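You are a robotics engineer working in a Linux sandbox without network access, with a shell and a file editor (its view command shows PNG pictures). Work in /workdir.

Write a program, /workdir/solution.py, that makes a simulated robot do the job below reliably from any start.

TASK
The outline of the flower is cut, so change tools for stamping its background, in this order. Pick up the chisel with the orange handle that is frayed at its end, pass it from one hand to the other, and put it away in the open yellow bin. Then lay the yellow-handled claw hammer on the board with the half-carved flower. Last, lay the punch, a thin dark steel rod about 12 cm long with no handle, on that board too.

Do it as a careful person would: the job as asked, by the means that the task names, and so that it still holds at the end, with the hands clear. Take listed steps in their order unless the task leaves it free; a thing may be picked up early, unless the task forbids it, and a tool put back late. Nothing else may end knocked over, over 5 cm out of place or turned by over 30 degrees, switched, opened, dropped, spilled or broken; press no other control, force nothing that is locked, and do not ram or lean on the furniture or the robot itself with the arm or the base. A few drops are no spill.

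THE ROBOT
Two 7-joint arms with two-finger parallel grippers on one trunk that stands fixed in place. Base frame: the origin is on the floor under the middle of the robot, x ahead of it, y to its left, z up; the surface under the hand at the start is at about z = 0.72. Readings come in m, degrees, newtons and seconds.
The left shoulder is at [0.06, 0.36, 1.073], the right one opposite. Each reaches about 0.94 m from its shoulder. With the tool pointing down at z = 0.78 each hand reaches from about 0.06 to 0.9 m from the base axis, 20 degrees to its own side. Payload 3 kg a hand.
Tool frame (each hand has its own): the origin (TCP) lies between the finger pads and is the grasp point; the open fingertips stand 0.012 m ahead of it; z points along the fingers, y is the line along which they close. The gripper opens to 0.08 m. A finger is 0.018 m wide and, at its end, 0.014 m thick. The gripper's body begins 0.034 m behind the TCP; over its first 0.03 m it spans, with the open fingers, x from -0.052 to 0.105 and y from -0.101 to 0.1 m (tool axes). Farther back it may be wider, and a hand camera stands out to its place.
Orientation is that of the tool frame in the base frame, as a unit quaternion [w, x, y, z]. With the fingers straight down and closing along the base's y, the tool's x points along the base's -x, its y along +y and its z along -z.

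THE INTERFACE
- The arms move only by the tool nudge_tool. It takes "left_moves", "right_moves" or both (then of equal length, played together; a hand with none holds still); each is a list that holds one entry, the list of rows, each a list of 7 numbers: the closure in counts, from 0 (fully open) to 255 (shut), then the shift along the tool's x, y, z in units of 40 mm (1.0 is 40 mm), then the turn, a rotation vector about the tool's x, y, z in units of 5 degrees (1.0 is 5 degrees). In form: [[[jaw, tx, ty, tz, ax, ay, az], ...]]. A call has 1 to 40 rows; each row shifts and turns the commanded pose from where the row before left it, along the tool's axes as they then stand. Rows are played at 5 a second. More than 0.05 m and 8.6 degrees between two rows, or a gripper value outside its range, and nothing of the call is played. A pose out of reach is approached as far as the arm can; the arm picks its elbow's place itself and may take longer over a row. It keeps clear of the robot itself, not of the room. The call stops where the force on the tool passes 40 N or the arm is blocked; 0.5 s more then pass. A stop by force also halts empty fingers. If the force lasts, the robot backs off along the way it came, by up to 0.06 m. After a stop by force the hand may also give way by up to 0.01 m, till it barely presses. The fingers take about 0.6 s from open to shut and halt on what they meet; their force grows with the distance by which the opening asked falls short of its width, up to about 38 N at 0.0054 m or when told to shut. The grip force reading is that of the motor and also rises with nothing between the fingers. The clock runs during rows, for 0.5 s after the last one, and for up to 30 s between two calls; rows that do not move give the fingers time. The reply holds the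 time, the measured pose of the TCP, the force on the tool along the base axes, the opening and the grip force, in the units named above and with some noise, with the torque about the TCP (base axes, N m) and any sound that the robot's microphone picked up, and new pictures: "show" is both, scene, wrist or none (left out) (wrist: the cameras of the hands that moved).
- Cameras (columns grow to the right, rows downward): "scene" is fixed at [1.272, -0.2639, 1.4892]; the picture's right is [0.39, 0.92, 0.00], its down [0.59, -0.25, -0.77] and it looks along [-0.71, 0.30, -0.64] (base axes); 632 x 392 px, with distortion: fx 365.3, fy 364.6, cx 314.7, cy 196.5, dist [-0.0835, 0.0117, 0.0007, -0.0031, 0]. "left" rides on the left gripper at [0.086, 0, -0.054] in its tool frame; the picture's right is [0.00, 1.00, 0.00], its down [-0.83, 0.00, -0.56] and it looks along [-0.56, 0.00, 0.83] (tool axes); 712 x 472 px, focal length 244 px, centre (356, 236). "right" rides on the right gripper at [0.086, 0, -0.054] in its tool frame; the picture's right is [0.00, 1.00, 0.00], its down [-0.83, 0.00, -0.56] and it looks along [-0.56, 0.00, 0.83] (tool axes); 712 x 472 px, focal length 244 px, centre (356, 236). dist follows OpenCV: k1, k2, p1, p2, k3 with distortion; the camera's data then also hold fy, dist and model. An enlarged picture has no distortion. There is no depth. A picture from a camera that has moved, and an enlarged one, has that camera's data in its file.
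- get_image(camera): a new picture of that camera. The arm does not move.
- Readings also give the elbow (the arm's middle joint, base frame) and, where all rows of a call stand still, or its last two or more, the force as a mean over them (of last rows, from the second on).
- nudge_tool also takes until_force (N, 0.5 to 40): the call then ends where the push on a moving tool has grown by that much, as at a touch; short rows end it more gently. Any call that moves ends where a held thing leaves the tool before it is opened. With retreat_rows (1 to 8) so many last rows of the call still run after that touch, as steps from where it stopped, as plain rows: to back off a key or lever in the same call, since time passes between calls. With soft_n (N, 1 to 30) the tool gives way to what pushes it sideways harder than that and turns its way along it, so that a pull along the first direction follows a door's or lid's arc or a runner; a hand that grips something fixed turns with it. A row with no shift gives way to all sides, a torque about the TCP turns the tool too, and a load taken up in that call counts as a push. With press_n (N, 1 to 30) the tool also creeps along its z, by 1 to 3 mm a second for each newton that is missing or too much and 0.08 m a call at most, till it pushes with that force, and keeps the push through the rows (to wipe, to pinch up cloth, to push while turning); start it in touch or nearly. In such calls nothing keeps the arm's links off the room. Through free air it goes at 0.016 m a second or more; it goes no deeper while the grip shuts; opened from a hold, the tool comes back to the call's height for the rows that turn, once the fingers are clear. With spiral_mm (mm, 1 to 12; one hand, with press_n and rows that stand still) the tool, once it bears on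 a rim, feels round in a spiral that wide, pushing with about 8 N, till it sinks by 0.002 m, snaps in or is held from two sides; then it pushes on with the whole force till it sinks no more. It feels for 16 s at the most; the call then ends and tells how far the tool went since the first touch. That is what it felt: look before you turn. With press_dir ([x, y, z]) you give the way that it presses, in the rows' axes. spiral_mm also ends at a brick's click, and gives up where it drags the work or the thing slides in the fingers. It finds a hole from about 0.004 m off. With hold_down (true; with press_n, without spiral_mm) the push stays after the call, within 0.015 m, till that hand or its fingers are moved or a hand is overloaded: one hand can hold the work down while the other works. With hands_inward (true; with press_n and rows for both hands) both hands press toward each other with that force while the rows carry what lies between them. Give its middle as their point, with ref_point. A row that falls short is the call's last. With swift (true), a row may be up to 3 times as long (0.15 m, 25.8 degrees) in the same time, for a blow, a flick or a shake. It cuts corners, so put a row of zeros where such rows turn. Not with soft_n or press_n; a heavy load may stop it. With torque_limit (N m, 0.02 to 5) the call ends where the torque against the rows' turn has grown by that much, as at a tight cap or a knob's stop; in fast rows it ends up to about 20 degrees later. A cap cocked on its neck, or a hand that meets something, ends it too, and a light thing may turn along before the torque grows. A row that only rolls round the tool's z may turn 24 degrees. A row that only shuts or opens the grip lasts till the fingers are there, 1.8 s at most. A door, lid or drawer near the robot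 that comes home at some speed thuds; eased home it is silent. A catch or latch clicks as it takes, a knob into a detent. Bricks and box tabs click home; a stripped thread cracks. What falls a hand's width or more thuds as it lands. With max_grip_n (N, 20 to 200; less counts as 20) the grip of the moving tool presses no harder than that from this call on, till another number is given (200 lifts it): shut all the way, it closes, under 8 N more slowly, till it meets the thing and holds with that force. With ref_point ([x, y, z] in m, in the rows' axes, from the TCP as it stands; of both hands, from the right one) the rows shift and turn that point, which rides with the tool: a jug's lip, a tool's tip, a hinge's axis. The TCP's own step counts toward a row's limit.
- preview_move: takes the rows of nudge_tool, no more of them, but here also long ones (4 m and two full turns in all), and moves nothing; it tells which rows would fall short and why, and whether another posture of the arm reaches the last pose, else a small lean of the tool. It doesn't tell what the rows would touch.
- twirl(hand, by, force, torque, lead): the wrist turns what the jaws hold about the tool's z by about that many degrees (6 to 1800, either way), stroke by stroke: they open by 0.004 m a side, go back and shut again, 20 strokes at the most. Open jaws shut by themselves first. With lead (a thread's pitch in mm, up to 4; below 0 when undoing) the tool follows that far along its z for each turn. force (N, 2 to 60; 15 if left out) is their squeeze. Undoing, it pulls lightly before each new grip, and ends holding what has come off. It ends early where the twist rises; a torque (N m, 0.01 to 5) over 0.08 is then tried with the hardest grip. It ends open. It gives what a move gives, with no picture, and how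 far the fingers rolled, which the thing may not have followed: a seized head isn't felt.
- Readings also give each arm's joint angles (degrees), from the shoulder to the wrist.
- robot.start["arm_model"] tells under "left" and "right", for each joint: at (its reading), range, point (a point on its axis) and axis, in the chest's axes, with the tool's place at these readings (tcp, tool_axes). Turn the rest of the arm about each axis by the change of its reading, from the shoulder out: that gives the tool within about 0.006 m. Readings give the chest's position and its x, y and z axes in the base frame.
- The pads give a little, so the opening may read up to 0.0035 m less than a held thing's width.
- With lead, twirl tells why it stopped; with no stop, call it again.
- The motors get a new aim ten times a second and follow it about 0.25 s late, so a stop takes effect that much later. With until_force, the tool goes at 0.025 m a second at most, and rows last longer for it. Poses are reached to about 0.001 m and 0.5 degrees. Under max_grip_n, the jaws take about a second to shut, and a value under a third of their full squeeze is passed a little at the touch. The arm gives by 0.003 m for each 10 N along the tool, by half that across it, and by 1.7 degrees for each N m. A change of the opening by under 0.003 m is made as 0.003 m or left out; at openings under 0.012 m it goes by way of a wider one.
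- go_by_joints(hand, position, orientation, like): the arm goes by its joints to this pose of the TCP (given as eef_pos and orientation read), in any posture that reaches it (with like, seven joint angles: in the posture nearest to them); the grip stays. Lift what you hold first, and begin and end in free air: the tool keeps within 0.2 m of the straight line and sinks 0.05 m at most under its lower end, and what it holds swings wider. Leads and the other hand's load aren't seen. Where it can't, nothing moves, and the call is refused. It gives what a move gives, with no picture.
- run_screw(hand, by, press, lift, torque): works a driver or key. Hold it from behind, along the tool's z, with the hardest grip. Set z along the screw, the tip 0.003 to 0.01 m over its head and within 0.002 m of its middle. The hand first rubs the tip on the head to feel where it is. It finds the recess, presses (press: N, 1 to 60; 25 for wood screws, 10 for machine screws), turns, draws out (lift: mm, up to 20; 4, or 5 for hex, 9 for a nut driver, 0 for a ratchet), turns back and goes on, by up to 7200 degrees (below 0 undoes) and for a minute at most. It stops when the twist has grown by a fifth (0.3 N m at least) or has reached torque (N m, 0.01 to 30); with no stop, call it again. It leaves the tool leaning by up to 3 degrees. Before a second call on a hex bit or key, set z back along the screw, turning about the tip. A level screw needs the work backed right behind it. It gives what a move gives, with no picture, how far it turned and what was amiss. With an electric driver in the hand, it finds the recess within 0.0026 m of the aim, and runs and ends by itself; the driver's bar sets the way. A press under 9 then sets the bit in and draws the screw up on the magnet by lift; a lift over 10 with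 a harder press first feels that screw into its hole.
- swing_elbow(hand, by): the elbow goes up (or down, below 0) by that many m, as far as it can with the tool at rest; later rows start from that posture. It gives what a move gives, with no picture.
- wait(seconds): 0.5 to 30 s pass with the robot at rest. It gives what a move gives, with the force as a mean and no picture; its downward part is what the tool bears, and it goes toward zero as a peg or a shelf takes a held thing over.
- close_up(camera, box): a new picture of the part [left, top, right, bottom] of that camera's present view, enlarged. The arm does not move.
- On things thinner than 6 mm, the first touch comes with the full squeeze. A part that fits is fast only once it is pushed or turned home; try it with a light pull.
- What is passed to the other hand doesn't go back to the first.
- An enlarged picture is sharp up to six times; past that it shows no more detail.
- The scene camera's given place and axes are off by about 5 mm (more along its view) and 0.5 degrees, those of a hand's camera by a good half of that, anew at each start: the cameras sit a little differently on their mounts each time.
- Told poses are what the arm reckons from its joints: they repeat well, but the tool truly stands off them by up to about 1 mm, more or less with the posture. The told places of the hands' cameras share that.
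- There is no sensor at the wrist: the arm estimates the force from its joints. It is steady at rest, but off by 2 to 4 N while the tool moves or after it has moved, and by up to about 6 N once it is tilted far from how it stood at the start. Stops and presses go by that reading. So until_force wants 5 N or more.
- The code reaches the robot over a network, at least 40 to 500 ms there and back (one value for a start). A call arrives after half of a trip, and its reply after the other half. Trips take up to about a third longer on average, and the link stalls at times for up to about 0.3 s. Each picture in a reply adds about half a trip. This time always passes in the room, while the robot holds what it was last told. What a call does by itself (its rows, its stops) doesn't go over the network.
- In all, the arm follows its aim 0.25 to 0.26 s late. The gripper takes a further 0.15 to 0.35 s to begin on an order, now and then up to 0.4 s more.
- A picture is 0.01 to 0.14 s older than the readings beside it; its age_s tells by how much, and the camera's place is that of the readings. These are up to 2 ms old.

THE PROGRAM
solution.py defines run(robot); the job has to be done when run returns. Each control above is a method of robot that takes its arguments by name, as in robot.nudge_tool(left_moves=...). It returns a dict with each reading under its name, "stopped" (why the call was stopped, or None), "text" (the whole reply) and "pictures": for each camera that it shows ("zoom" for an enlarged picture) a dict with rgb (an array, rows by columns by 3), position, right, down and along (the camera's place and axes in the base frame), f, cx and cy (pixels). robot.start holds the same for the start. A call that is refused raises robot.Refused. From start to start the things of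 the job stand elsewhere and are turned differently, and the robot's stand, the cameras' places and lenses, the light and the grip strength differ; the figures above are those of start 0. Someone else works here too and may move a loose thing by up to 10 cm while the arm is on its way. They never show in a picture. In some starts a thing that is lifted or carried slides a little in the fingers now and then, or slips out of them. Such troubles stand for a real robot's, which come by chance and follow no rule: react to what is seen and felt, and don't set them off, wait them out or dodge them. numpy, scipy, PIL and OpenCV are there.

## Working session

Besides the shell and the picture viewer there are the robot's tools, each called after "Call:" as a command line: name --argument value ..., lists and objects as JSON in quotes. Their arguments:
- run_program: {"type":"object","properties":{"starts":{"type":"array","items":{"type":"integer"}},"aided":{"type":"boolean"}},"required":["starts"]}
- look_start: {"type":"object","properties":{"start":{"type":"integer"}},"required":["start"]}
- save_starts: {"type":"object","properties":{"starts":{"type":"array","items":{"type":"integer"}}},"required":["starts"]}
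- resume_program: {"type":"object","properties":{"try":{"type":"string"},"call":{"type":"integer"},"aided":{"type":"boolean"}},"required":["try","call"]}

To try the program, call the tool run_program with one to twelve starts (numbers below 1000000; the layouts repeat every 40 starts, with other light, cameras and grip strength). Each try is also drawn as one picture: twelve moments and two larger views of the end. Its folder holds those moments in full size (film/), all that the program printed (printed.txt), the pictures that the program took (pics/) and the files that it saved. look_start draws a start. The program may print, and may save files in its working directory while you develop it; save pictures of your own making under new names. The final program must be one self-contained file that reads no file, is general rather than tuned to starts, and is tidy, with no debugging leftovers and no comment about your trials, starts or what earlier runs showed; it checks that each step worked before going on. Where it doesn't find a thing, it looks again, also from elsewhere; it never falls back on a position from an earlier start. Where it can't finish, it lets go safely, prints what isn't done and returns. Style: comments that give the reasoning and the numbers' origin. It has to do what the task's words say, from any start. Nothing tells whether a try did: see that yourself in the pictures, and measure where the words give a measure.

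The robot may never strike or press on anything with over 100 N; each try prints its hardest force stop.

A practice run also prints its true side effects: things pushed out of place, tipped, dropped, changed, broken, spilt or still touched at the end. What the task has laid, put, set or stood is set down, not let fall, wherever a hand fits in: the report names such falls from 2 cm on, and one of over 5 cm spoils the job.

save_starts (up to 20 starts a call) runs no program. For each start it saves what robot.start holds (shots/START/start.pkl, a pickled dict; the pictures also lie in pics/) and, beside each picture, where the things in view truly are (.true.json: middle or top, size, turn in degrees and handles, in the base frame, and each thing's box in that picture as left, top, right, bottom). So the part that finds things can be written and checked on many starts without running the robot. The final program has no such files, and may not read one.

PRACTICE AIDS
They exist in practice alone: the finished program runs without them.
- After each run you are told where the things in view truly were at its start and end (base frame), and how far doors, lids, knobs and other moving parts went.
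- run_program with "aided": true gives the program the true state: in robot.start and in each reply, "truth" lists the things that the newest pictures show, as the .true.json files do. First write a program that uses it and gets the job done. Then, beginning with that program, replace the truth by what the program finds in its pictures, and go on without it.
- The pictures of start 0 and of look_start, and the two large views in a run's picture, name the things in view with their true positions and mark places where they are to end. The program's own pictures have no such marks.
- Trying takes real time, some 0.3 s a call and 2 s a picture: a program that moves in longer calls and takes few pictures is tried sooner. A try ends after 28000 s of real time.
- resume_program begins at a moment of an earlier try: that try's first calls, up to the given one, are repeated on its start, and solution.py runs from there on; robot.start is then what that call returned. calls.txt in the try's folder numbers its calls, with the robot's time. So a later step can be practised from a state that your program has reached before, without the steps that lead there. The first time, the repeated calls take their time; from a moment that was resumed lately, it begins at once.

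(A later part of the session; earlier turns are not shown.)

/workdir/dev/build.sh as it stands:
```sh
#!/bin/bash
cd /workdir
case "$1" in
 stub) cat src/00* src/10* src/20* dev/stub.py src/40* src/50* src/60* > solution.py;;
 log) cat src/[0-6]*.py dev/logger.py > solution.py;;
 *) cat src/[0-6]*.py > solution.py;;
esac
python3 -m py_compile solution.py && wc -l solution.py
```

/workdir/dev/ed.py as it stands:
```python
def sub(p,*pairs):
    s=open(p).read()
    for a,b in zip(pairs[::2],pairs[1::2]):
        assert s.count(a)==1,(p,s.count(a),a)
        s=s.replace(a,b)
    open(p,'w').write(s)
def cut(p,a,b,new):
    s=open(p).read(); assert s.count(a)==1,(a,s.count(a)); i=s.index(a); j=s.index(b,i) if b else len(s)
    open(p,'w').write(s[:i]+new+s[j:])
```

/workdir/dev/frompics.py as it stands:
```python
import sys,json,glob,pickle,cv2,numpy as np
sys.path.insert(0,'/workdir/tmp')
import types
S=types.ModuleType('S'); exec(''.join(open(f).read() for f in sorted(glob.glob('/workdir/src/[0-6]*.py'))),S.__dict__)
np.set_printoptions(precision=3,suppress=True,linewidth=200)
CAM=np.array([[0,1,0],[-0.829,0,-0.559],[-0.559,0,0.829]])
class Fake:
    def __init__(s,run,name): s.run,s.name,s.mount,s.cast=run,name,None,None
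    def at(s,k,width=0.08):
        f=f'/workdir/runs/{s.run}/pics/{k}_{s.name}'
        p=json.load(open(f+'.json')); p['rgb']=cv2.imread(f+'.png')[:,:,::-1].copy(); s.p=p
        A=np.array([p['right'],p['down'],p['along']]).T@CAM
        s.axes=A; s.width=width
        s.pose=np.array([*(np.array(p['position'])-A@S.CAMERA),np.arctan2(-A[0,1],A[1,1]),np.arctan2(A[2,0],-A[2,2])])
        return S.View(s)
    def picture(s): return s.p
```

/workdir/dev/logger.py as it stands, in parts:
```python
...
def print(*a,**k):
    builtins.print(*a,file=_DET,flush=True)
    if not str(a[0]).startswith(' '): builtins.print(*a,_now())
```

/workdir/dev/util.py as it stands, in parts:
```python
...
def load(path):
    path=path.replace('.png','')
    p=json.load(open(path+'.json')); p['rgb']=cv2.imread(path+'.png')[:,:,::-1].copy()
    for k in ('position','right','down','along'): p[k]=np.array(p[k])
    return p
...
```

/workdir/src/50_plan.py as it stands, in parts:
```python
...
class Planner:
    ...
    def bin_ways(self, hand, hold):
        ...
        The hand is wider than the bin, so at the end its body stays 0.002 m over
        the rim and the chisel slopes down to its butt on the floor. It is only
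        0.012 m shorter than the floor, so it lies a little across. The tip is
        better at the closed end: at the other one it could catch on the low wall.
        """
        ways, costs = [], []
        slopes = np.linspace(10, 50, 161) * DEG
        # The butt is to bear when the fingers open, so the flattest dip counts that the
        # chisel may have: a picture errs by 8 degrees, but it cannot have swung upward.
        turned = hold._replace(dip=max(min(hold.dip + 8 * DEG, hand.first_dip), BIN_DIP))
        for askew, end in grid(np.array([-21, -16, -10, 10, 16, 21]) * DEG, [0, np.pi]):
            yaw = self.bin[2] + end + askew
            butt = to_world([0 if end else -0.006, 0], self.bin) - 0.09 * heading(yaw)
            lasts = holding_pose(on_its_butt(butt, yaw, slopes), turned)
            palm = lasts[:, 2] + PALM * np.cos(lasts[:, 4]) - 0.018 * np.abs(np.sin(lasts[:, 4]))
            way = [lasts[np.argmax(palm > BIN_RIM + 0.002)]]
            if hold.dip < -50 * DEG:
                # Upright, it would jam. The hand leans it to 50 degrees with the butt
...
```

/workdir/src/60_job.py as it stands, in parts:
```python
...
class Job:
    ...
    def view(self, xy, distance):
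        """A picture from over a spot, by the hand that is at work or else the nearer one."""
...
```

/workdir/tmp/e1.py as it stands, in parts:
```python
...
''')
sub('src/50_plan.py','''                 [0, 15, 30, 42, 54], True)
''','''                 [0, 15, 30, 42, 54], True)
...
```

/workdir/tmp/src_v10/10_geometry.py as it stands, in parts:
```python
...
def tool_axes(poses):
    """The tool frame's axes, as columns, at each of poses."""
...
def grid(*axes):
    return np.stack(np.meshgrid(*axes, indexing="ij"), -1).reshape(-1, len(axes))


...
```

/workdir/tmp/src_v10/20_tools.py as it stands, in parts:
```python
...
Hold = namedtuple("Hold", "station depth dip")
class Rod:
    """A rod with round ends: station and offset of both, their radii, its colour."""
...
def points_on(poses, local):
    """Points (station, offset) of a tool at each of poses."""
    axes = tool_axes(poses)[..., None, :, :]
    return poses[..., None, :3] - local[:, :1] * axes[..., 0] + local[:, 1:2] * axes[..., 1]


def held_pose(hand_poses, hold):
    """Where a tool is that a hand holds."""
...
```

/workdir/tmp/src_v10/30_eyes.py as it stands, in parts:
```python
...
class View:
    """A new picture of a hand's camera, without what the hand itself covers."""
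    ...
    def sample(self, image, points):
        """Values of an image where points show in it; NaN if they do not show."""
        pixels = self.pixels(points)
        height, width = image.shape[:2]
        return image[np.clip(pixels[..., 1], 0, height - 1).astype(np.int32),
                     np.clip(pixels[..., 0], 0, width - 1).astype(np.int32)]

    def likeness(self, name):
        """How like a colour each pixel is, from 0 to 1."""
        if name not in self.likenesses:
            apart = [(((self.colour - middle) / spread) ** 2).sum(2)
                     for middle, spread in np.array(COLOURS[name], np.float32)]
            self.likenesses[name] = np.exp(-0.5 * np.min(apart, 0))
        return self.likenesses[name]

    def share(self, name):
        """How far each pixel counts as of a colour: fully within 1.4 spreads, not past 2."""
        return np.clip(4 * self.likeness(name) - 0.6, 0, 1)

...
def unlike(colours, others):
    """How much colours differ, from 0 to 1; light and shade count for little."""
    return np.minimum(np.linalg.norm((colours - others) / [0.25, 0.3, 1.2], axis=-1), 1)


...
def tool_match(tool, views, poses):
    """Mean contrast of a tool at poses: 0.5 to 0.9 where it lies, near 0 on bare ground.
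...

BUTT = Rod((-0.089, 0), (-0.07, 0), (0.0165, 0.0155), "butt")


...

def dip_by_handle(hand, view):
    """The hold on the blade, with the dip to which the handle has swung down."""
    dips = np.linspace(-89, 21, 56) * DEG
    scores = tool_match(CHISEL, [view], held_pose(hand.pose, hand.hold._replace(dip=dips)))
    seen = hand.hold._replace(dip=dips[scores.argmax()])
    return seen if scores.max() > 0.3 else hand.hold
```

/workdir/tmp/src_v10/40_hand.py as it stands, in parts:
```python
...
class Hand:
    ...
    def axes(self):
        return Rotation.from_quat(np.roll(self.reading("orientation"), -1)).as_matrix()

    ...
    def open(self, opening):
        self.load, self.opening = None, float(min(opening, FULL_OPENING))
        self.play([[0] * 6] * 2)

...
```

```bash
cd /workdir && grep -n "^def follow_box" -A28 src/30_eyes.py; grep -l dip_by_handle runs/*/detail.txt | wc -l; ls dev
```

```text
251:def follow_box(box, views, old):
252-    """The present place of a box that was at old, or None; a tool may hide a third of it."""
253-    place, score = fit_box(box, views, old[:2], old)
254-    if not box.low_wall:
255-        place[2] = old[2] + wrap(place[2] - old[2], np.pi)
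256-    return place if score > 0.66 else None
257-
258-
259-# -- tools: each rod has to stand out from what lies on both sides and past its ends --
260-
261-def rod_contrasts(view, rod, poses):
262-    """By how much a rod at poses is more of its colour than its surroundings.
263-
264-    One value for every 0.012 m of its length, and two for either end. Taking the
265-    worse side keeps edges and shadows from passing as rods, and the root makes a
266-    faint outline all round count for more than a strong piece.
267-    """
268-    ends = points_on(poses, np.array([rod.start, rod.end])).astype(np.float32)
269-    axis = unit(ends[:, 1] - ends[:, 0])
270-    sight = unit(ends - view.origin.astype(np.float32))
271-    side = unit(np.cross(axis, sight[:, 0]))
272-    image = view.likeness(rod.colour)
273-    along = np.linspace(0, 1, rod.count, dtype=np.float32)[:, None]
274-    middles = ends[:, :1] + along * (ends[:, 1:] - ends[:, :1])
275-    radii = rod.radii[0] + along * (rod.radii[1] - rod.radii[0])
276-    offsets = radii * [-0.7, 0, 0.7, -1, -1, 1, 1] + [0, 0, 0, -0.0015, -0.004, 0.0015, 0.004]
277-    values = view.sample(image, middles[:, :, None] + offsets[..., None] * side[:, None, None])
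278-    beside = np.fmax(values[..., 3:5].mean(-1), values[..., 5:].mean(-1))
279-    contrasts = [values[..., :3].mean(-1) - beside]
13
build.sh
data.py
ed.py
ev.py
exp.sh
explore.py
frompics.py
logger.py
montage.py
mp.py
overbin.py
quick.py
raw.py
show.py
show2.py
showm.py
stub.py
util.py
```

```bash
cd /workdir && cat > tmp/dipset.py <<'E'
exec(open('/workdir/dev/frompics.py').read())
DEG=S.DEG
out=[]
for f in sorted(glob.glob('/workdir/runs/*/log.pkl')):
    d=f.rsplit('/',1)[0]
    try:
        if 'dip_by_handle' not in open(d+'/detail.txt').read(): continue
    except Exception: continue
    L=pickle.load(open(f,'rb'))['log']
    for i,e in enumerate(L):
        k=0 if e['cam']=='left' else 1; h=e['hands'][k]
        if h['load']!='chisel' or h['hold'][0]<0.03 or abs(h['hold'][2]+np.pi/2)<1e-3: continue
        t=e['truth'].get('flat chisel with the frayed handle')
        if not t or t['name'] not in e['seen']: continue
        first=next(x for x in L if x['cam']==e['cam'])
        out.append(dict(run=d.split('/')[-1],i=i,e=e,first=first,k=k,centre=np.array(t['centre']),t=t))
pickle.dump(out,open('/workdir/tmp/dipset.pkl','wb'))
for o in out:
    h=o['e']['hands'][o['k']]; A=S.tool_axes(h['pose']); r=A.T@(o['centre']-h['pose'][:3])
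    print(o['run'],o['i'],'hold',np.round(h['hold'][:2],3),round(h['hold'][2]/DEG),'centre in tool',r,'dip',round(-np.degrees(np.arctan2(r[2]-h['hold'][1],r[0]))),'st',round(np.hypot(r[0],r[2]-h['hold'][1]),3),'w',h['width'])
E
python3 tmp/dipset.py
```

```text
025_start82 20 hold [0.078 0.003] -73 centre in tool [ 0.021 -0.001  0.072] dip -73 st 0.072 w 0.0122
025_start82 21 hold [0.078 0.003] -72 centre in tool [0.021 0.    0.073] dip -73 st 0.073 w 0.0122
026_start80 35 hold [0.078 0.003] -108 centre in tool [-0.037  0.001  0.074] dip -117 st 0.08 w 0.0028
028_start225 26 hold [0.078 0.008] -22 centre in tool [0.067 0.001 0.038] dip -24 st 0.074 w 0.0114
028_start225 27 hold [0.078 0.008] -33 centre in tool [0.06  0.    0.049] dip -34 st 0.073 w 0.0114
028_start225 28 hold [0.078 0.008] -47 centre in tool [ 0.059 -0.     0.05 ] dip -36 st 0.073 w 0.0114
028_start225 29 hold [0.078 0.008] 3 centre in tool [ 0.059 -0.     0.049] dip -35 st 0.072 w 0.0114
028_start225 30 hold [0.078 0.008] -31 centre in tool [0.054 0.    0.058] dip -43 st 0.074 w 0.0114
028_start225 31 hold [0.078 0.008] -41 centre in tool [0.054 0.    0.059] dip -44 st 0.074 w 0.0114
028_start232 18 hold [0.078 0.003] -50 centre in tool [0.047 0.001 0.059] dip -50 st 0.073 w 0.0037
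028_start232 19 hold [0.078 0.003] -45 centre in tool [0.046 0.001 0.058] dip -50 st 0.072 w 0.0037
029_start230 10 hold [0.078 0.003] -81 centre in tool [-0.001  0.001  0.083] dip -91 st 0.08 w 0.0032
029_start230 11 hold [0.078 0.003] -81 centre in tool [-0.001  0.001  0.083] dip -91 st 0.08 w 0.0032
030_start225 25 hold [0.078 0.008] -22 centre in tool [ 0.065 -0.001  0.046] dip -31 st 0.076 w 0.0034
030_start225 26 hold [0.078 0.008] -33 centre in tool [ 0.056 -0.001  0.057] dip -41 st 0.075 w 0.0034
030_start225 27 hold [0.078 0.008] -49 centre in tool [ 0.056 -0.001  0.057] dip -42 st 0.075 w 0.0034
031_start244 16 hold [0.078 0.006] -12 centre in tool [0.073 0.    0.021] dip -11 st 0.075 w 0.0035
031_start244 17 hold [0.078 0.006] -17 centre in tool [0.07  0.001 0.031] dip -20 st 0.074 w 0.0035
032_start244 10 hold [0.078 0.005] -2 centre in tool [0.074 0.001 0.007] dip -1 st 0.074 w 0.0035
034_start259 37 hold [0.078 0.008] -22 centre in tool [0.067 0.    0.033] dip -21 st 0.072 w 0.0115
034_start259 38 hold [0.078 0.008] -13 centre in tool [0.067 0.    0.033] dip -21 st 0.072 w 0.0112
034_start259 39 hold [0.078 0.008] -23 centre in tool [0.067 0.    0.033] dip -21 st 0.072 w 0.0112
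035_start267 15 hold [0.078 0.003] -82 centre in tool [0.01  0.002 0.081] dip -83 st 0.078 w 0.0032
035_start267 16 hold [0.078 0.003] -82 centre in tool [0.01  0.001 0.081] dip -83 st 0.079 w 0.0032
042_start437 17 hold [0.078 0.008] -22 centre in tool [ 0.072 -0.     0.036] dip -22 st 0.077 w 0.0031
042_start437 18 hold [0.078 0.008] -17 centre in tool [ 0.071 -0.001  0.035] dip -21 st 0.076 w 0.0031
042_start437 19 hold [0.078 0.008] -21 centre in tool [ 0.07  -0.001  0.036] dip -22 st 0.076 w 0.0031
049_start462 8 hold [0.078 0.005] -2 centre in tool [0.078 0.002 0.008] dip -2 st 0.078 w 0.0034
049_start462 9 hold [0.078 0.005] -7 centre in tool [0.071 0.001 0.033] dip -22 st 0.076 w 0.0034
049_start462 10 hold [0.078 0.005] -7 centre in tool [0.071 0.    0.033] dip -21 st 0.077 w 0.0034
056_start462 8 hold [0.078 0.005] -2 centre in tool [0.074 0.001 0.007] dip -2 st 0.074 w 0.0034
056_start462 9 hold [0.078 0.005] 7 centre in tool [0.072 0.001 0.022] dip -13 st 0.074 w 0.0034
056_start462 10 hold [0.078 0.005] -5 centre in tool [0.071 0.001 0.023] dip -14 st 0.074 w 0.0034
056_start462 11 hold [0.078 0.005] -5 centre in tool [0.072 0.001 0.022] dip -13 st 0.074 w 0.0034
056_start462 12 hold [0.078 0.005] -5 centre in tool [0.072 0.001 0.023] dip -14 st 0.074 w 0.0034
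056_start462 13 hold [0.078 0.005] -5 centre in tool [0.072 0.001 0.022] dip -13 st 0.074 w 0.0034
056_start462 14 hold [0.078 0.005] -5 centre in tool [0.072 0.001 0.023] dip -14 st 0.074 w 0.0034
```

```bash
cd /workdir && cat > tmp/dip2.py <<'E'
exec(open('/workdir/dev/frompics.py').read())
DEG=S.DEG
D=pickle.load(open('/workdir/tmp/dipset.pkl','rb'))
class H:
    def __init__(s): s.mount=s.cast=None
    def at(s,e,k):
        h=e['hands'][k]; p=dict(e['pic']); p['rgb']=cv2.imdecode(p['rgb'],1); s.p=p
        s.pose=h['pose']; s.width=h['width']; s.axes=np.array([p['right'],p['down'],p['along']]).T@CAM
        s.hold=S.Hold(*h['hold']) if h['hold'] else None
        return S.View(s)
    def picture(s): return s.p
def load():
    out=[]
    for o in D:
        h=H(); h.at(o['first'],o['k']); v=h.at(o['e'],o['k'])
        r=h.axes.T@(o['centre']-h.pose[:3]); dip=-np.arctan2(r[2]-h.hold.depth,r[0]); st=np.hypot(r[0],r[2]-h.hold.depth)
        out.append((o,h,v,dip,st))
    return out
if __name__=='__main__':
    rows=[]
    for o,h,v,dip,st in load():
        pose=S.held_pose(h.pose,h.hold._replace(dip=dip,station=st))
        ss=np.arange(-0.1,0.02,0.01); ys=np.arange(0,0.03,0.00025); row=[]
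        for s in ss:
            w=[]
            for sg in (-1,1):
                val=v.sample(v.likeness('orange'),S.points_on(pose,np.column_stack([np.full(len(ys),s),sg*ys])))
                w.append(np.nan if np.isnan(val[:80]).any() or val[:20].mean()<0.2 else ys[np.argmax(val<0.1)])
            row.append(np.mean(w))
        rows.append(row)
    print(ss); print(np.nanmedian(rows,0)*1000); print(np.nanpercentile(rows,[25,75],axis=0)*1000); print(np.isfinite(rows).sum(0))
E
python3 tmp/dip2.py 2>/dev/null
```

```text
[-0.1  -0.09 -0.08 -0.07 -0.06 -0.05 -0.04 -0.03 -0.02 -0.01 -0.    0.01]
[15.125 16.    16.375 15.75  15.5   15.125 14.875 13.75  12.75  11.875 10.375    nan]
[[14.625 15.125 15.781 15.375 15.281 14.906 14.031 12.125 10.875  9.625  7.25     nan]
 [17.    17.    16.688 16.    15.719 15.406 15.    14.5   13.594 12.813 10.812    nan]]
[ 9  9 10 12 14 16 18 25 30 27 19  0]
```

```bash
cd /workdir && cat > tmp/dip3.py <<'E'
exec(open('/workdir/tmp/dip2.py').read().split("if __name__")[0])
import warnings; warnings.simplefilter('ignore')
L=load()
def old(h,v):
    dips=np.linspace(-89,21,56)*DEG
    sc=S.tool_match(S.CHISEL,[v],S.held_pose(h.pose,h.hold._replace(dip=dips)))
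    return dips[sc.argmax()],sc.max()
def new(h,v,band=0.0012,mode=0,st=0.075):
    dips=np.linspace(-119,21,71)*DEG
    ss=np.linspace(-0.08,-0.004,12); r=np.interp(ss,[-0.08,-0.04,-0.004],[0.0163,0.0149,0.0112])
    poses=S.held_pose(h.pose,h.hold._replace(dip=dips,station=st))
    val=[]
    for side in (-1,1):
        pin,pout=(S.points_on(poses,np.column_stack([ss,side*(r+b)])) for b in (-band,band))
        if mode==0: val.append(v.sample(v.share('orange'),pin)-v.sample(v.share('orange'),pout))
        elif mode==1: val.append(v.sample(v.share('orange'),pin)*S.unlike(v.sample(v.colour,pin),v.sample(v.colour,pout)))
        else:
            mid=S.points_on(poses,np.column_stack([ss,0*r])); val.append(v.sample(v.share('orange'),mid)*S.unlike(v.sample(v.colour,pin),v.sample(v.colour,pout)))
    val=np.hstack(val); sc=np.nansum(val,1)/np.maximum(np.isfinite(val).sum(1),6)
    return dips[sc.argmax()],sc.max()
res=[]
for o,h,v,dip,st in L:
    a=[old(h,v),new(h,v),new(h,v,mode=1),new(h,v,mode=2),new(h,v,0.0008,2),new(h,v,0.0016,2)]
    res.append([(x[0]-dip)/DEG for x in a])
    print(o['run'],o['i'],round(dip/DEG),' | '.join('%4.0f %.2f'%((x[0]-dip)/DEG,x[1]) for x in a))
res=np.array(res); print(np.median(res,0),np.median(np.abs(res),0),np.percentile(np.abs(res),90,axis=0),np.abs(res).max(0))
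E
python3 tmp/dip3.py
```

```text
025_start82 20 -73    2 0.32 |    4 0.12 |    0 0.24 |    4 0.38 |    6 0.27 |   -4 0.49
025_start82 21 -73    2 0.50 |   -6 0.87 |   -4 0.62 |    2 0.76 |    2 0.58 |    2 0.87
026_start80 35 -117  138 0.18 |    8 0.09 |    8 0.09 |    4 0.77 |    4 0.59 |    4 0.87
028_start225 26 -24   -9 0.48 |    1 0.84 |    1 0.84 |   -1 1.00 |    1 1.00 |   -3 1.00
028_start225 27 -34   -1 0.46 |   -5 0.65 |   -3 0.62 |    1 0.92 |    1 0.80 |    1 0.99
028_start225 28 -36    7 0.38 |   11 0.42 |    9 0.46 |   49 0.85 |   49 0.75 |   47 1.00
028_start225 29 -35    2 0.43 |    6 0.54 |    6 0.54 |    2 0.95 |    6 0.87 |    2 1.00
028_start225 30 -43   -2 0.49 |   -2 0.98 |   -2 0.91 |   -2 0.93 |   52 0.78 |   -2 0.99
028_start225 31 -43    4 0.50 |   -4 0.97 |   -2 0.91 |   -2 0.93 |    0 0.75 |   -2 0.99
028_start232 18 -50    1 0.39 |   -1 0.50 |   -9 0.57 |    5 0.85 |    5 0.74 |    9 0.87
028_start232 19 -50    3 0.39 |    1 0.76 |   -5 0.83 |   -5 0.83 |    1 0.65 |   -3 0.90
029_start230 10 -91   10 0.38 |    4 0.50 |   -4 0.50 |    4 0.73 |   10 0.64 |    8 0.76
029_start230 11 -91    8 0.47 |   -2 0.60 |   -4 0.55 |   -0 0.70 |   -2 0.52 |   -0 0.78
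030_start225 25 -31  -12 0.37 |   -8 0.50 |   -8 0.50 |   -0 1.00 |   -0 0.97 |   -0 1.00
030_start225 26 -41    4 0.43 |  -10 0.54 |   -8 0.41 |   -2 0.93 |    2 0.78 |   -2 0.96
030_start225 27 -41    2 0.43 |   -8 0.56 |   -8 0.47 |   -2 0.95 |    0 0.81 |   -2 0.99
031_start244 16 -11   -8 0.39 |  -14 0.83 |  -14 0.69 |    2 0.87 |   -2 0.69 |    0 0.91
031_start244 17 -20    1 0.42 |    3 0.76 |    3 0.72 |    3 0.96 |   31 0.88 |    3 1.00
032_start244 10 -1   10 0.33 |  -20 0.43 |    0 0.37 |    0 0.87 |    0 0.77 |   -2 0.90
034_start259 37 -21   -2 0.39 |   -0 0.75 |   -0 0.74 |    2 0.99 |    2 0.88 |   -0 1.00
034_start259 38 -21   -4 0.42 |   -0 0.76 |    2 0.72 |    4 1.00 |    6 1.00 |    4 1.00
034_start259 39 -21   -2 0.41 |    2 0.59 |   -0 0.61 |    4 1.00 |    6 0.88 |    4 1.00
035_start267 15 -82    3 0.38 |    5 0.51 |    3 0.40 |    5 0.52 |    7 0.38 |    5 0.67
035_start267 16 -82    3 0.46 |    3 0.60 |    3 0.47 |   -1 0.55 |   -7 0.43 |    1 0.64
042_start437 17 -21    4 0.31 |    2 0.50 |    2 0.50 |   26 0.72 |   26 0.62 |   26 0.78
042_start437 18 -21    2 0.36 |   -6 0.63 |   -6 0.63 |   -4 0.57 |   -4 0.48 |   -6 0.65
042_start437 19 -22    5 0.35 |    5 0.50 |  -11 0.52 |   -7 0.09 |   -7 0.08 |   -7 0.10
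049_start462 8 -2   -5 0.36 |  -13 0.97 |  -13 0.78 |   -9 0.54 |   -9 0.48 |    7 0.64
049_start462 9 -21   -2 0.29 |  -12 0.62 |  -12 0.57 |   32 0.33 |   32 0.31 |   32 0.33
049_start462 10 -21    0 0.32 |  -10 0.85 |   -6 0.77 |   32 0.65 |   34 0.38 |   32 0.65
056_start462 8 -1    6 0.34 |  -12 0.93 |  -10 0.69 |    2 0.72 |   -2 0.66 |    0 0.95
056_start462 9 -13    8 0.35 |   -4 0.82 |   -2 0.79 |    0 1.00 |    2 1.00 |    0 1.00
056_start462 10 -14  -13 0.39 |   -5 0.89 |   -1 0.71 |    1 1.00 |    5 0.95 |   -1 1.00
056_start462 11 -13  -14 0.39 |   -4 0.89 |   -4 0.67 |    4 1.00 |    2 0.92 |    2 1.00
056_start462 12 -13    8 0.34 |   -4 0.92 |   -2 0.85 |    0 1.00 |    2 0.96 |    0 1.00
056_start462 13 -13   -6 0.38 |   -4 0.90 |   -2 0.75 |    0 1.00 |    2 0.91 |    0 1.00
056_start462 14 -13  -16 0.38 |   -4 0.89 |   -4 0.68 |    2 1.00 |    2 0.91 |    0 1.00
[ 2.042 -3.642 -2.159  1.751  2.096  0.328] [4.375 4.011 3.889 2.237 3.708 2.159] [12.74  11.638 10.379 16.086 31.302 15.757] [138.311  19.888  13.957  48.614  51.841  46.614]
```

```bash
cd /workdir && cat > tmp/dip4.py <<'E'
exec(open('/workdir/tmp/dip2.py').read().split("if __name__")[0])
import warnings; warnings.simplefilter('ignore')
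L=load()
def new(h,v,band=0.0012,inner=0.7,f=np.sqrt,st=0.075,least=6):
    dips=np.linspace(-119,21,71)*DEG
    ss=np.linspace(-0.08,-0.004,12); r=np.interp(ss,[-0.08,-0.04,-0.004],[0.0163,0.0149,0.0112])
    poses=S.held_pose(h.pose,h.hold._replace(dip=dips,station=st))
    val=[]
    for side in (-1,1):
        pin,pout,mid=(S.points_on(poses,np.column_stack([ss,side*y])) for y in (r-band,r+band,inner*r))
        val.append(f(v.sample(v.likeness('orange'),mid))*S.unlike(v.sample(v.colour,pin),v.sample(v.colour,pout)))
    val=np.hstack(val); sc=np.nansum(val,1)/np.maximum(np.isfinite(val).sum(1),least)
    return dips[sc.argmax()],sc.max()
res=[]
sh=lambda x:np.clip(4*x-0.6,0,1); sh2=lambda x:np.clip(10*x,0,1)
for o,h,v,dip,st in L:
    a=[new(h,v),new(h,v,f=sh),new(h,v,f=sh2),new(h,v,inner=0.5,f=sh2),new(h,v,f=sh2,least=12),new(h,v,f=sh2,least=12,st=0.078),new(h,v,f=np.sqrt,least=12,st=0.078)]
    res.append([(x[0]-dip)/DEG for x in a])
    if np.abs(res[-1]).max()>6 or min(x[1] for x in a)<0.3: print(o['run'],o['i'],round(dip/DEG),' | '.join('%4.0f %.2f'%((x[0]-dip)/DEG,x[1]) for x in a))
res=np.array(res); print(np.median(res,0),np.median(np.abs(res),0),np.percentile(np.abs(res),90,axis=0),res.min(0),res.max(0),sep='\n')
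E
python3 tmp/dip4.py
```

```text
028_start225 28 -36    9 0.58 |    9 0.57 |    7 0.74 |   35 0.76 |    7 0.74 |    9 0.72 |    9 0.57
028_start225 29 -35    2 0.67 |    2 0.78 |    6 0.91 |    2 0.95 |    6 0.91 |    6 0.98 |    6 0.69
030_start225 25 -31   -0 0.52 |   -6 0.51 |   -6 0.57 |   -0 1.00 |   -6 0.57 |   -2 0.59 |   -2 0.52
031_start244 16 -11    0 0.66 |    2 0.83 |    2 0.87 |    2 0.87 |  -14 0.69 |  -16 0.59 |  -16 0.52
031_start244 17 -20   13 0.56 |   13 0.52 |   13 0.67 |   27 0.74 |    7 0.41 |   13 0.32 |   13 0.27
032_start244 10 -1    0 0.35 |  -20 0.31 |   -2 0.75 |    0 0.87 |   -2 0.38 |  -22 0.26 |  -22 0.20
034_start259 37 -21    2 0.83 |    6 0.93 |    2 0.99 |    2 0.99 |    2 0.66 |   -6 0.52 |    2 0.42
034_start259 38 -21   10 0.65 |   10 0.69 |    8 0.93 |    6 0.72 |    4 0.49 |    8 0.40 |   10 0.29
034_start259 39 -21    6 0.68 |    8 0.75 |    6 1.00 |    6 0.71 |    4 0.58 |    6 0.45 |    6 0.32
042_start437 17 -21   12 0.40 |    6 0.50 |    4 0.50 |   28 0.48 |    4 0.50 |    4 0.42 |    8 0.30
042_start437 18 -21    6 0.71 |    6 0.90 |    6 0.90 |    6 0.90 |    4 0.83 |    0 0.83 |    0 0.64
042_start437 19 -22    3 0.58 |    3 0.74 |    3 0.74 |   15 0.76 |    3 0.74 |    1 0.71 |    1 0.56
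049_start462 8 -2  -11 0.59 |  -11 0.81 |  -11 0.81 |  -11 0.81 |  -11 0.54 |  -11 0.54 |  -11 0.39
056_start462 8 -1   -2 0.60 |   -2 0.86 |   -2 0.86 |   -2 0.86 |  -10 0.48 |    2 0.40 |   -2 0.27
056_start462 11 -13    4 0.71 |    4 1.00 |    4 1.00 |    4 1.00 |    2 0.66 |    2 0.50 |  -10 0.38
056_start462 13 -13    0 0.72 |    0 0.99 |    0 1.00 |    0 1.00 |    0 0.67 |   -2 0.53 |   -8 0.41
056_start462 14 -13    0 0.70 |    2 0.97 |    2 1.00 |    2 1.00 |    2 0.67 |   -2 0.51 |  -10 0.38
[ 0.112  0.806  0.806  1.222  0.096 -0.006 -0.399]
[2.159 2.342 2.311 2.043 2.582 2.438 2.678]
[ 9.01   9.01   6.508 12.622  6.567  9.659 10.424]
[-11.226 -19.888 -11.226 -11.226 -13.957 -21.888 -21.888]
[12.535 12.535 12.535 34.614  6.614 12.535 12.535]
```

```bash
cd /workdir && python3 - <<'E'
import sys; sys.path.insert(0,'dev')
from ed import sub, cut
cut('src/30_eyes.py', 'def dip_by_handle(hand, view):', None, '''def dip_by_handle(hand, view):
    """The hold on the blade, with the dip to which the handle has swung down.

    It swings away from the camera, so its width in the picture tells the dip: the
    colour has to change within 0.0012 m of the outline, with orange inside it.
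    """
    dips = np.linspace(-89, 21, 56) * DEG
    poses = held_pose(hand.pose, hand.hold._replace(dip=dips))
    station, side = grid(np.linspace(-0.08, -0.004, 12), [-1, 1]).T
    radius = np.interp(station, *HANDLE_RADII)
    core, inside, outside = (points_on(poses, np.column_stack([station, side * offset]))
                             for offset in (0.7 * radius, radius - 0.0012, radius + 0.0012))
    edges = (np.minimum(10 * view.sample(view.likeness("orange"), core), 1)
             * unlike(view.sample(view.colour, inside), view.sample(view.colour, outside)))
    # A flat handle is mostly out of the picture, but at least six points count.
    scores = np.nansum(edges, 1) / np.maximum(np.isfinite(edges).sum(1), 6)
    seen = hand.hold._replace(dip=dips[scores.argmax()])
    return seen if scores.max() > 0.3 else hand.hold


''')
sub('src/30_eyes.py', '''BUTT = Rod((-0.089, 0), (-0.07, 0), (0.0165, 0.0155), "butt")
''', '''# So near, the handle's taper matters: its end, and its radius at three stations.
BUTT = Rod((-0.089, 0), (-0.07, 0), (0.0165, 0.0155), "butt")
HANDLE_RADII = ((-0.08, -0.04, -0.004), (0.0163, 0.0149, 0.0112))
''')
sub('src/50_plan.py', 'a picture errs by 8 degrees, but it cannot have swung upward.', 'a picture errs by up to 10 degrees, and it cannot swing upward.', 'min(hold.dip + 8 * DEG, hand.first_dip)', 'min(hold.dip + 10 * DEG, hand.first_dip)')
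E
cat > tmp/dip5.py <<'E'
exec(open('/workdir/tmp/dip2.py').read().split("if __name__")[0])
e=[]
for o,h,v,dip,st in load():
    h.hold=h.hold._replace(dip=0.5); e.append(round((S.dip_by_handle(h,v).dip-dip)/DEG))
print(e)
h=Fake('046_start462','left'); h.at('002')
for k in ('132','134'):
    v=h.at(k,0.0034); h.hold=S.Hold(0.078,0.0052,0.5); print(k,S.dip_by_handle(h,v).dip/DEG)
E
python3 tmp/dip5.py; grep -n "tool_match" src/*.py
```

```text
[-6, 2, 146, 5, 1, 11, 6, 0, -2, 3, -3, 2, 2, -2, 0, 0, 2, 13, 0, 2, 8, 6, 3, -5, 4, 6, 11, -9, 0, 2, 2, 0, 3, 2, 2, 0, 2]
132 1.0
134 -17.0
src/30_eyes.py:293:def tool_match(tool, views, poses):
src/30_eyes.py:350:        return tool_match(tool, views, grounded(poses))
src/30_eyes.py:418:    scores = in_chunks(lambda some: tool_match(tool, views, some), poses, 4000)
```

```bash
cd /workdir && dev/build.sh && awk 'length>100' solution.py; python3 -m pyflakes solution.py 2>/dev/null; diff tmp/solution_v10.py solution.py; cp solution.py tmp/solution_v11.py; cp -r src tmp/src_v11
```

```text
1996 solution.py
848a849
> # So near, the handle's taper matters: its end, and its radius at three stations.
849a851
> HANDLE_RADII = ((-0.08, -0.04, -0.004), (0.0163, 0.0149, 0.0112))
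863c865,869
<     """The hold on the blade, with the dip to which the handle has swung down."""
---
>     """The hold on the blade, with the dip to which the handle has swung down.
> 
>     It swings away from the camera, so its width in the picture tells the dip: the
>     colour has to change within 0.0012 m of the outline, with orange inside it.
>     """
865c871,879
<     scores = tool_match(CHISEL, [view], held_pose(hand.pose, hand.hold._replace(dip=dips)))
---
>     poses = held_pose(hand.pose, hand.hold._replace(dip=dips))
>     station, side = grid(np.linspace(-0.08, -0.004, 12), [-1, 1]).T
>     radius = np.interp(station, *HANDLE_RADII)
>     core, inside, outside = (points_on(poses, np.column_stack([station, side * offset]))
>                              for offset in (0.7 * radius, radius - 0.0012, radius + 0.0012))
>     edges = (np.minimum(10 * view.sample(view.likeness("orange"), core), 1)
>              * unlike(view.sample(view.colour, inside), view.sample(view.colour, outside)))
>     # A flat handle is mostly out of the picture, but at least six points count.
>     scores = np.nansum(edges, 1) / np.maximum(np.isfinite(edges).sum(1), 6)
1223c1237,1242
<         cost += 20 * np.abs(skew) * clutter(points_on(turning[1:], tool.spheres)).max((0, 2))
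---
>         swept = np.abs(skew) * clutter(points_on(turning[1:], tool.spheres)).max((0, 2))
>         cost += 20 * swept
>         if style is BY_BLADE:
>             # From there the handle swings 0.03 m for each 10 degrees, with force enough to
>             # shove the hammer. And the flatter the hold, the higher it is let go in the bin.
>             cost += SWEEPING * swept + np.where(dip > 0, np.inf, 4 * shortfall(dip, BIN_DIP))
1330,1331c1349,1350
<         # chisel may have: a picture errs by 8 degrees, but it cannot have swung upward.
<         turned = hold._replace(dip=max(min(hold.dip + 8 * DEG, hand.first_dip), BIN_DIP))
---
>         # chisel may have: a picture errs by up to 10 degrees, and it cannot swing upward.
>         turned = hold._replace(dip=max(min(hold.dip + 10 * DEG, hand.first_dip), BIN_DIP))
1465a1485
>         self.drags = defaultdict(int)    # and how often it had to be drawn to a better place
1673,1674c1693,1700
<         """Take up a tool that was found, and return the hand that has it."""
<         grip = self.hover(self.choices(hands, tool, found, style, onward), HOVER)
---
>         """Take up a tool that was found, and return the hand that has it.
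> 
>         A grip that sweeps other things along is the last resort, when half of the
>         tries have gone on drags.
>         """
>         most = SWEEPING / 3 if self.drags[tool] < TRIES / 2 else np.inf
>         grip = self.hover([[grip for grip in grips if grip.cost < most]
>                            for grips in self.choices(hands, tool, found, style, onward)], HOVER)
1675a1702
>             self.drags[tool] += 1
1826,1829d1852
< 
<         def by_blade(grip):
<             too_flat = np.inf if grip.hold.dip > 0 else 4 * shortfall(grip.hold.dip, BIN_DIP)
<             return too_flat + into_bin(grip.hand)
1842c1865
<             self.pick([self.taker], CHISEL, found, BY_BLADE, by_blade)
---
>             self.pick([self.taker], CHISEL, found, BY_BLADE, lambda grip: into_bin(grip.hand))
```

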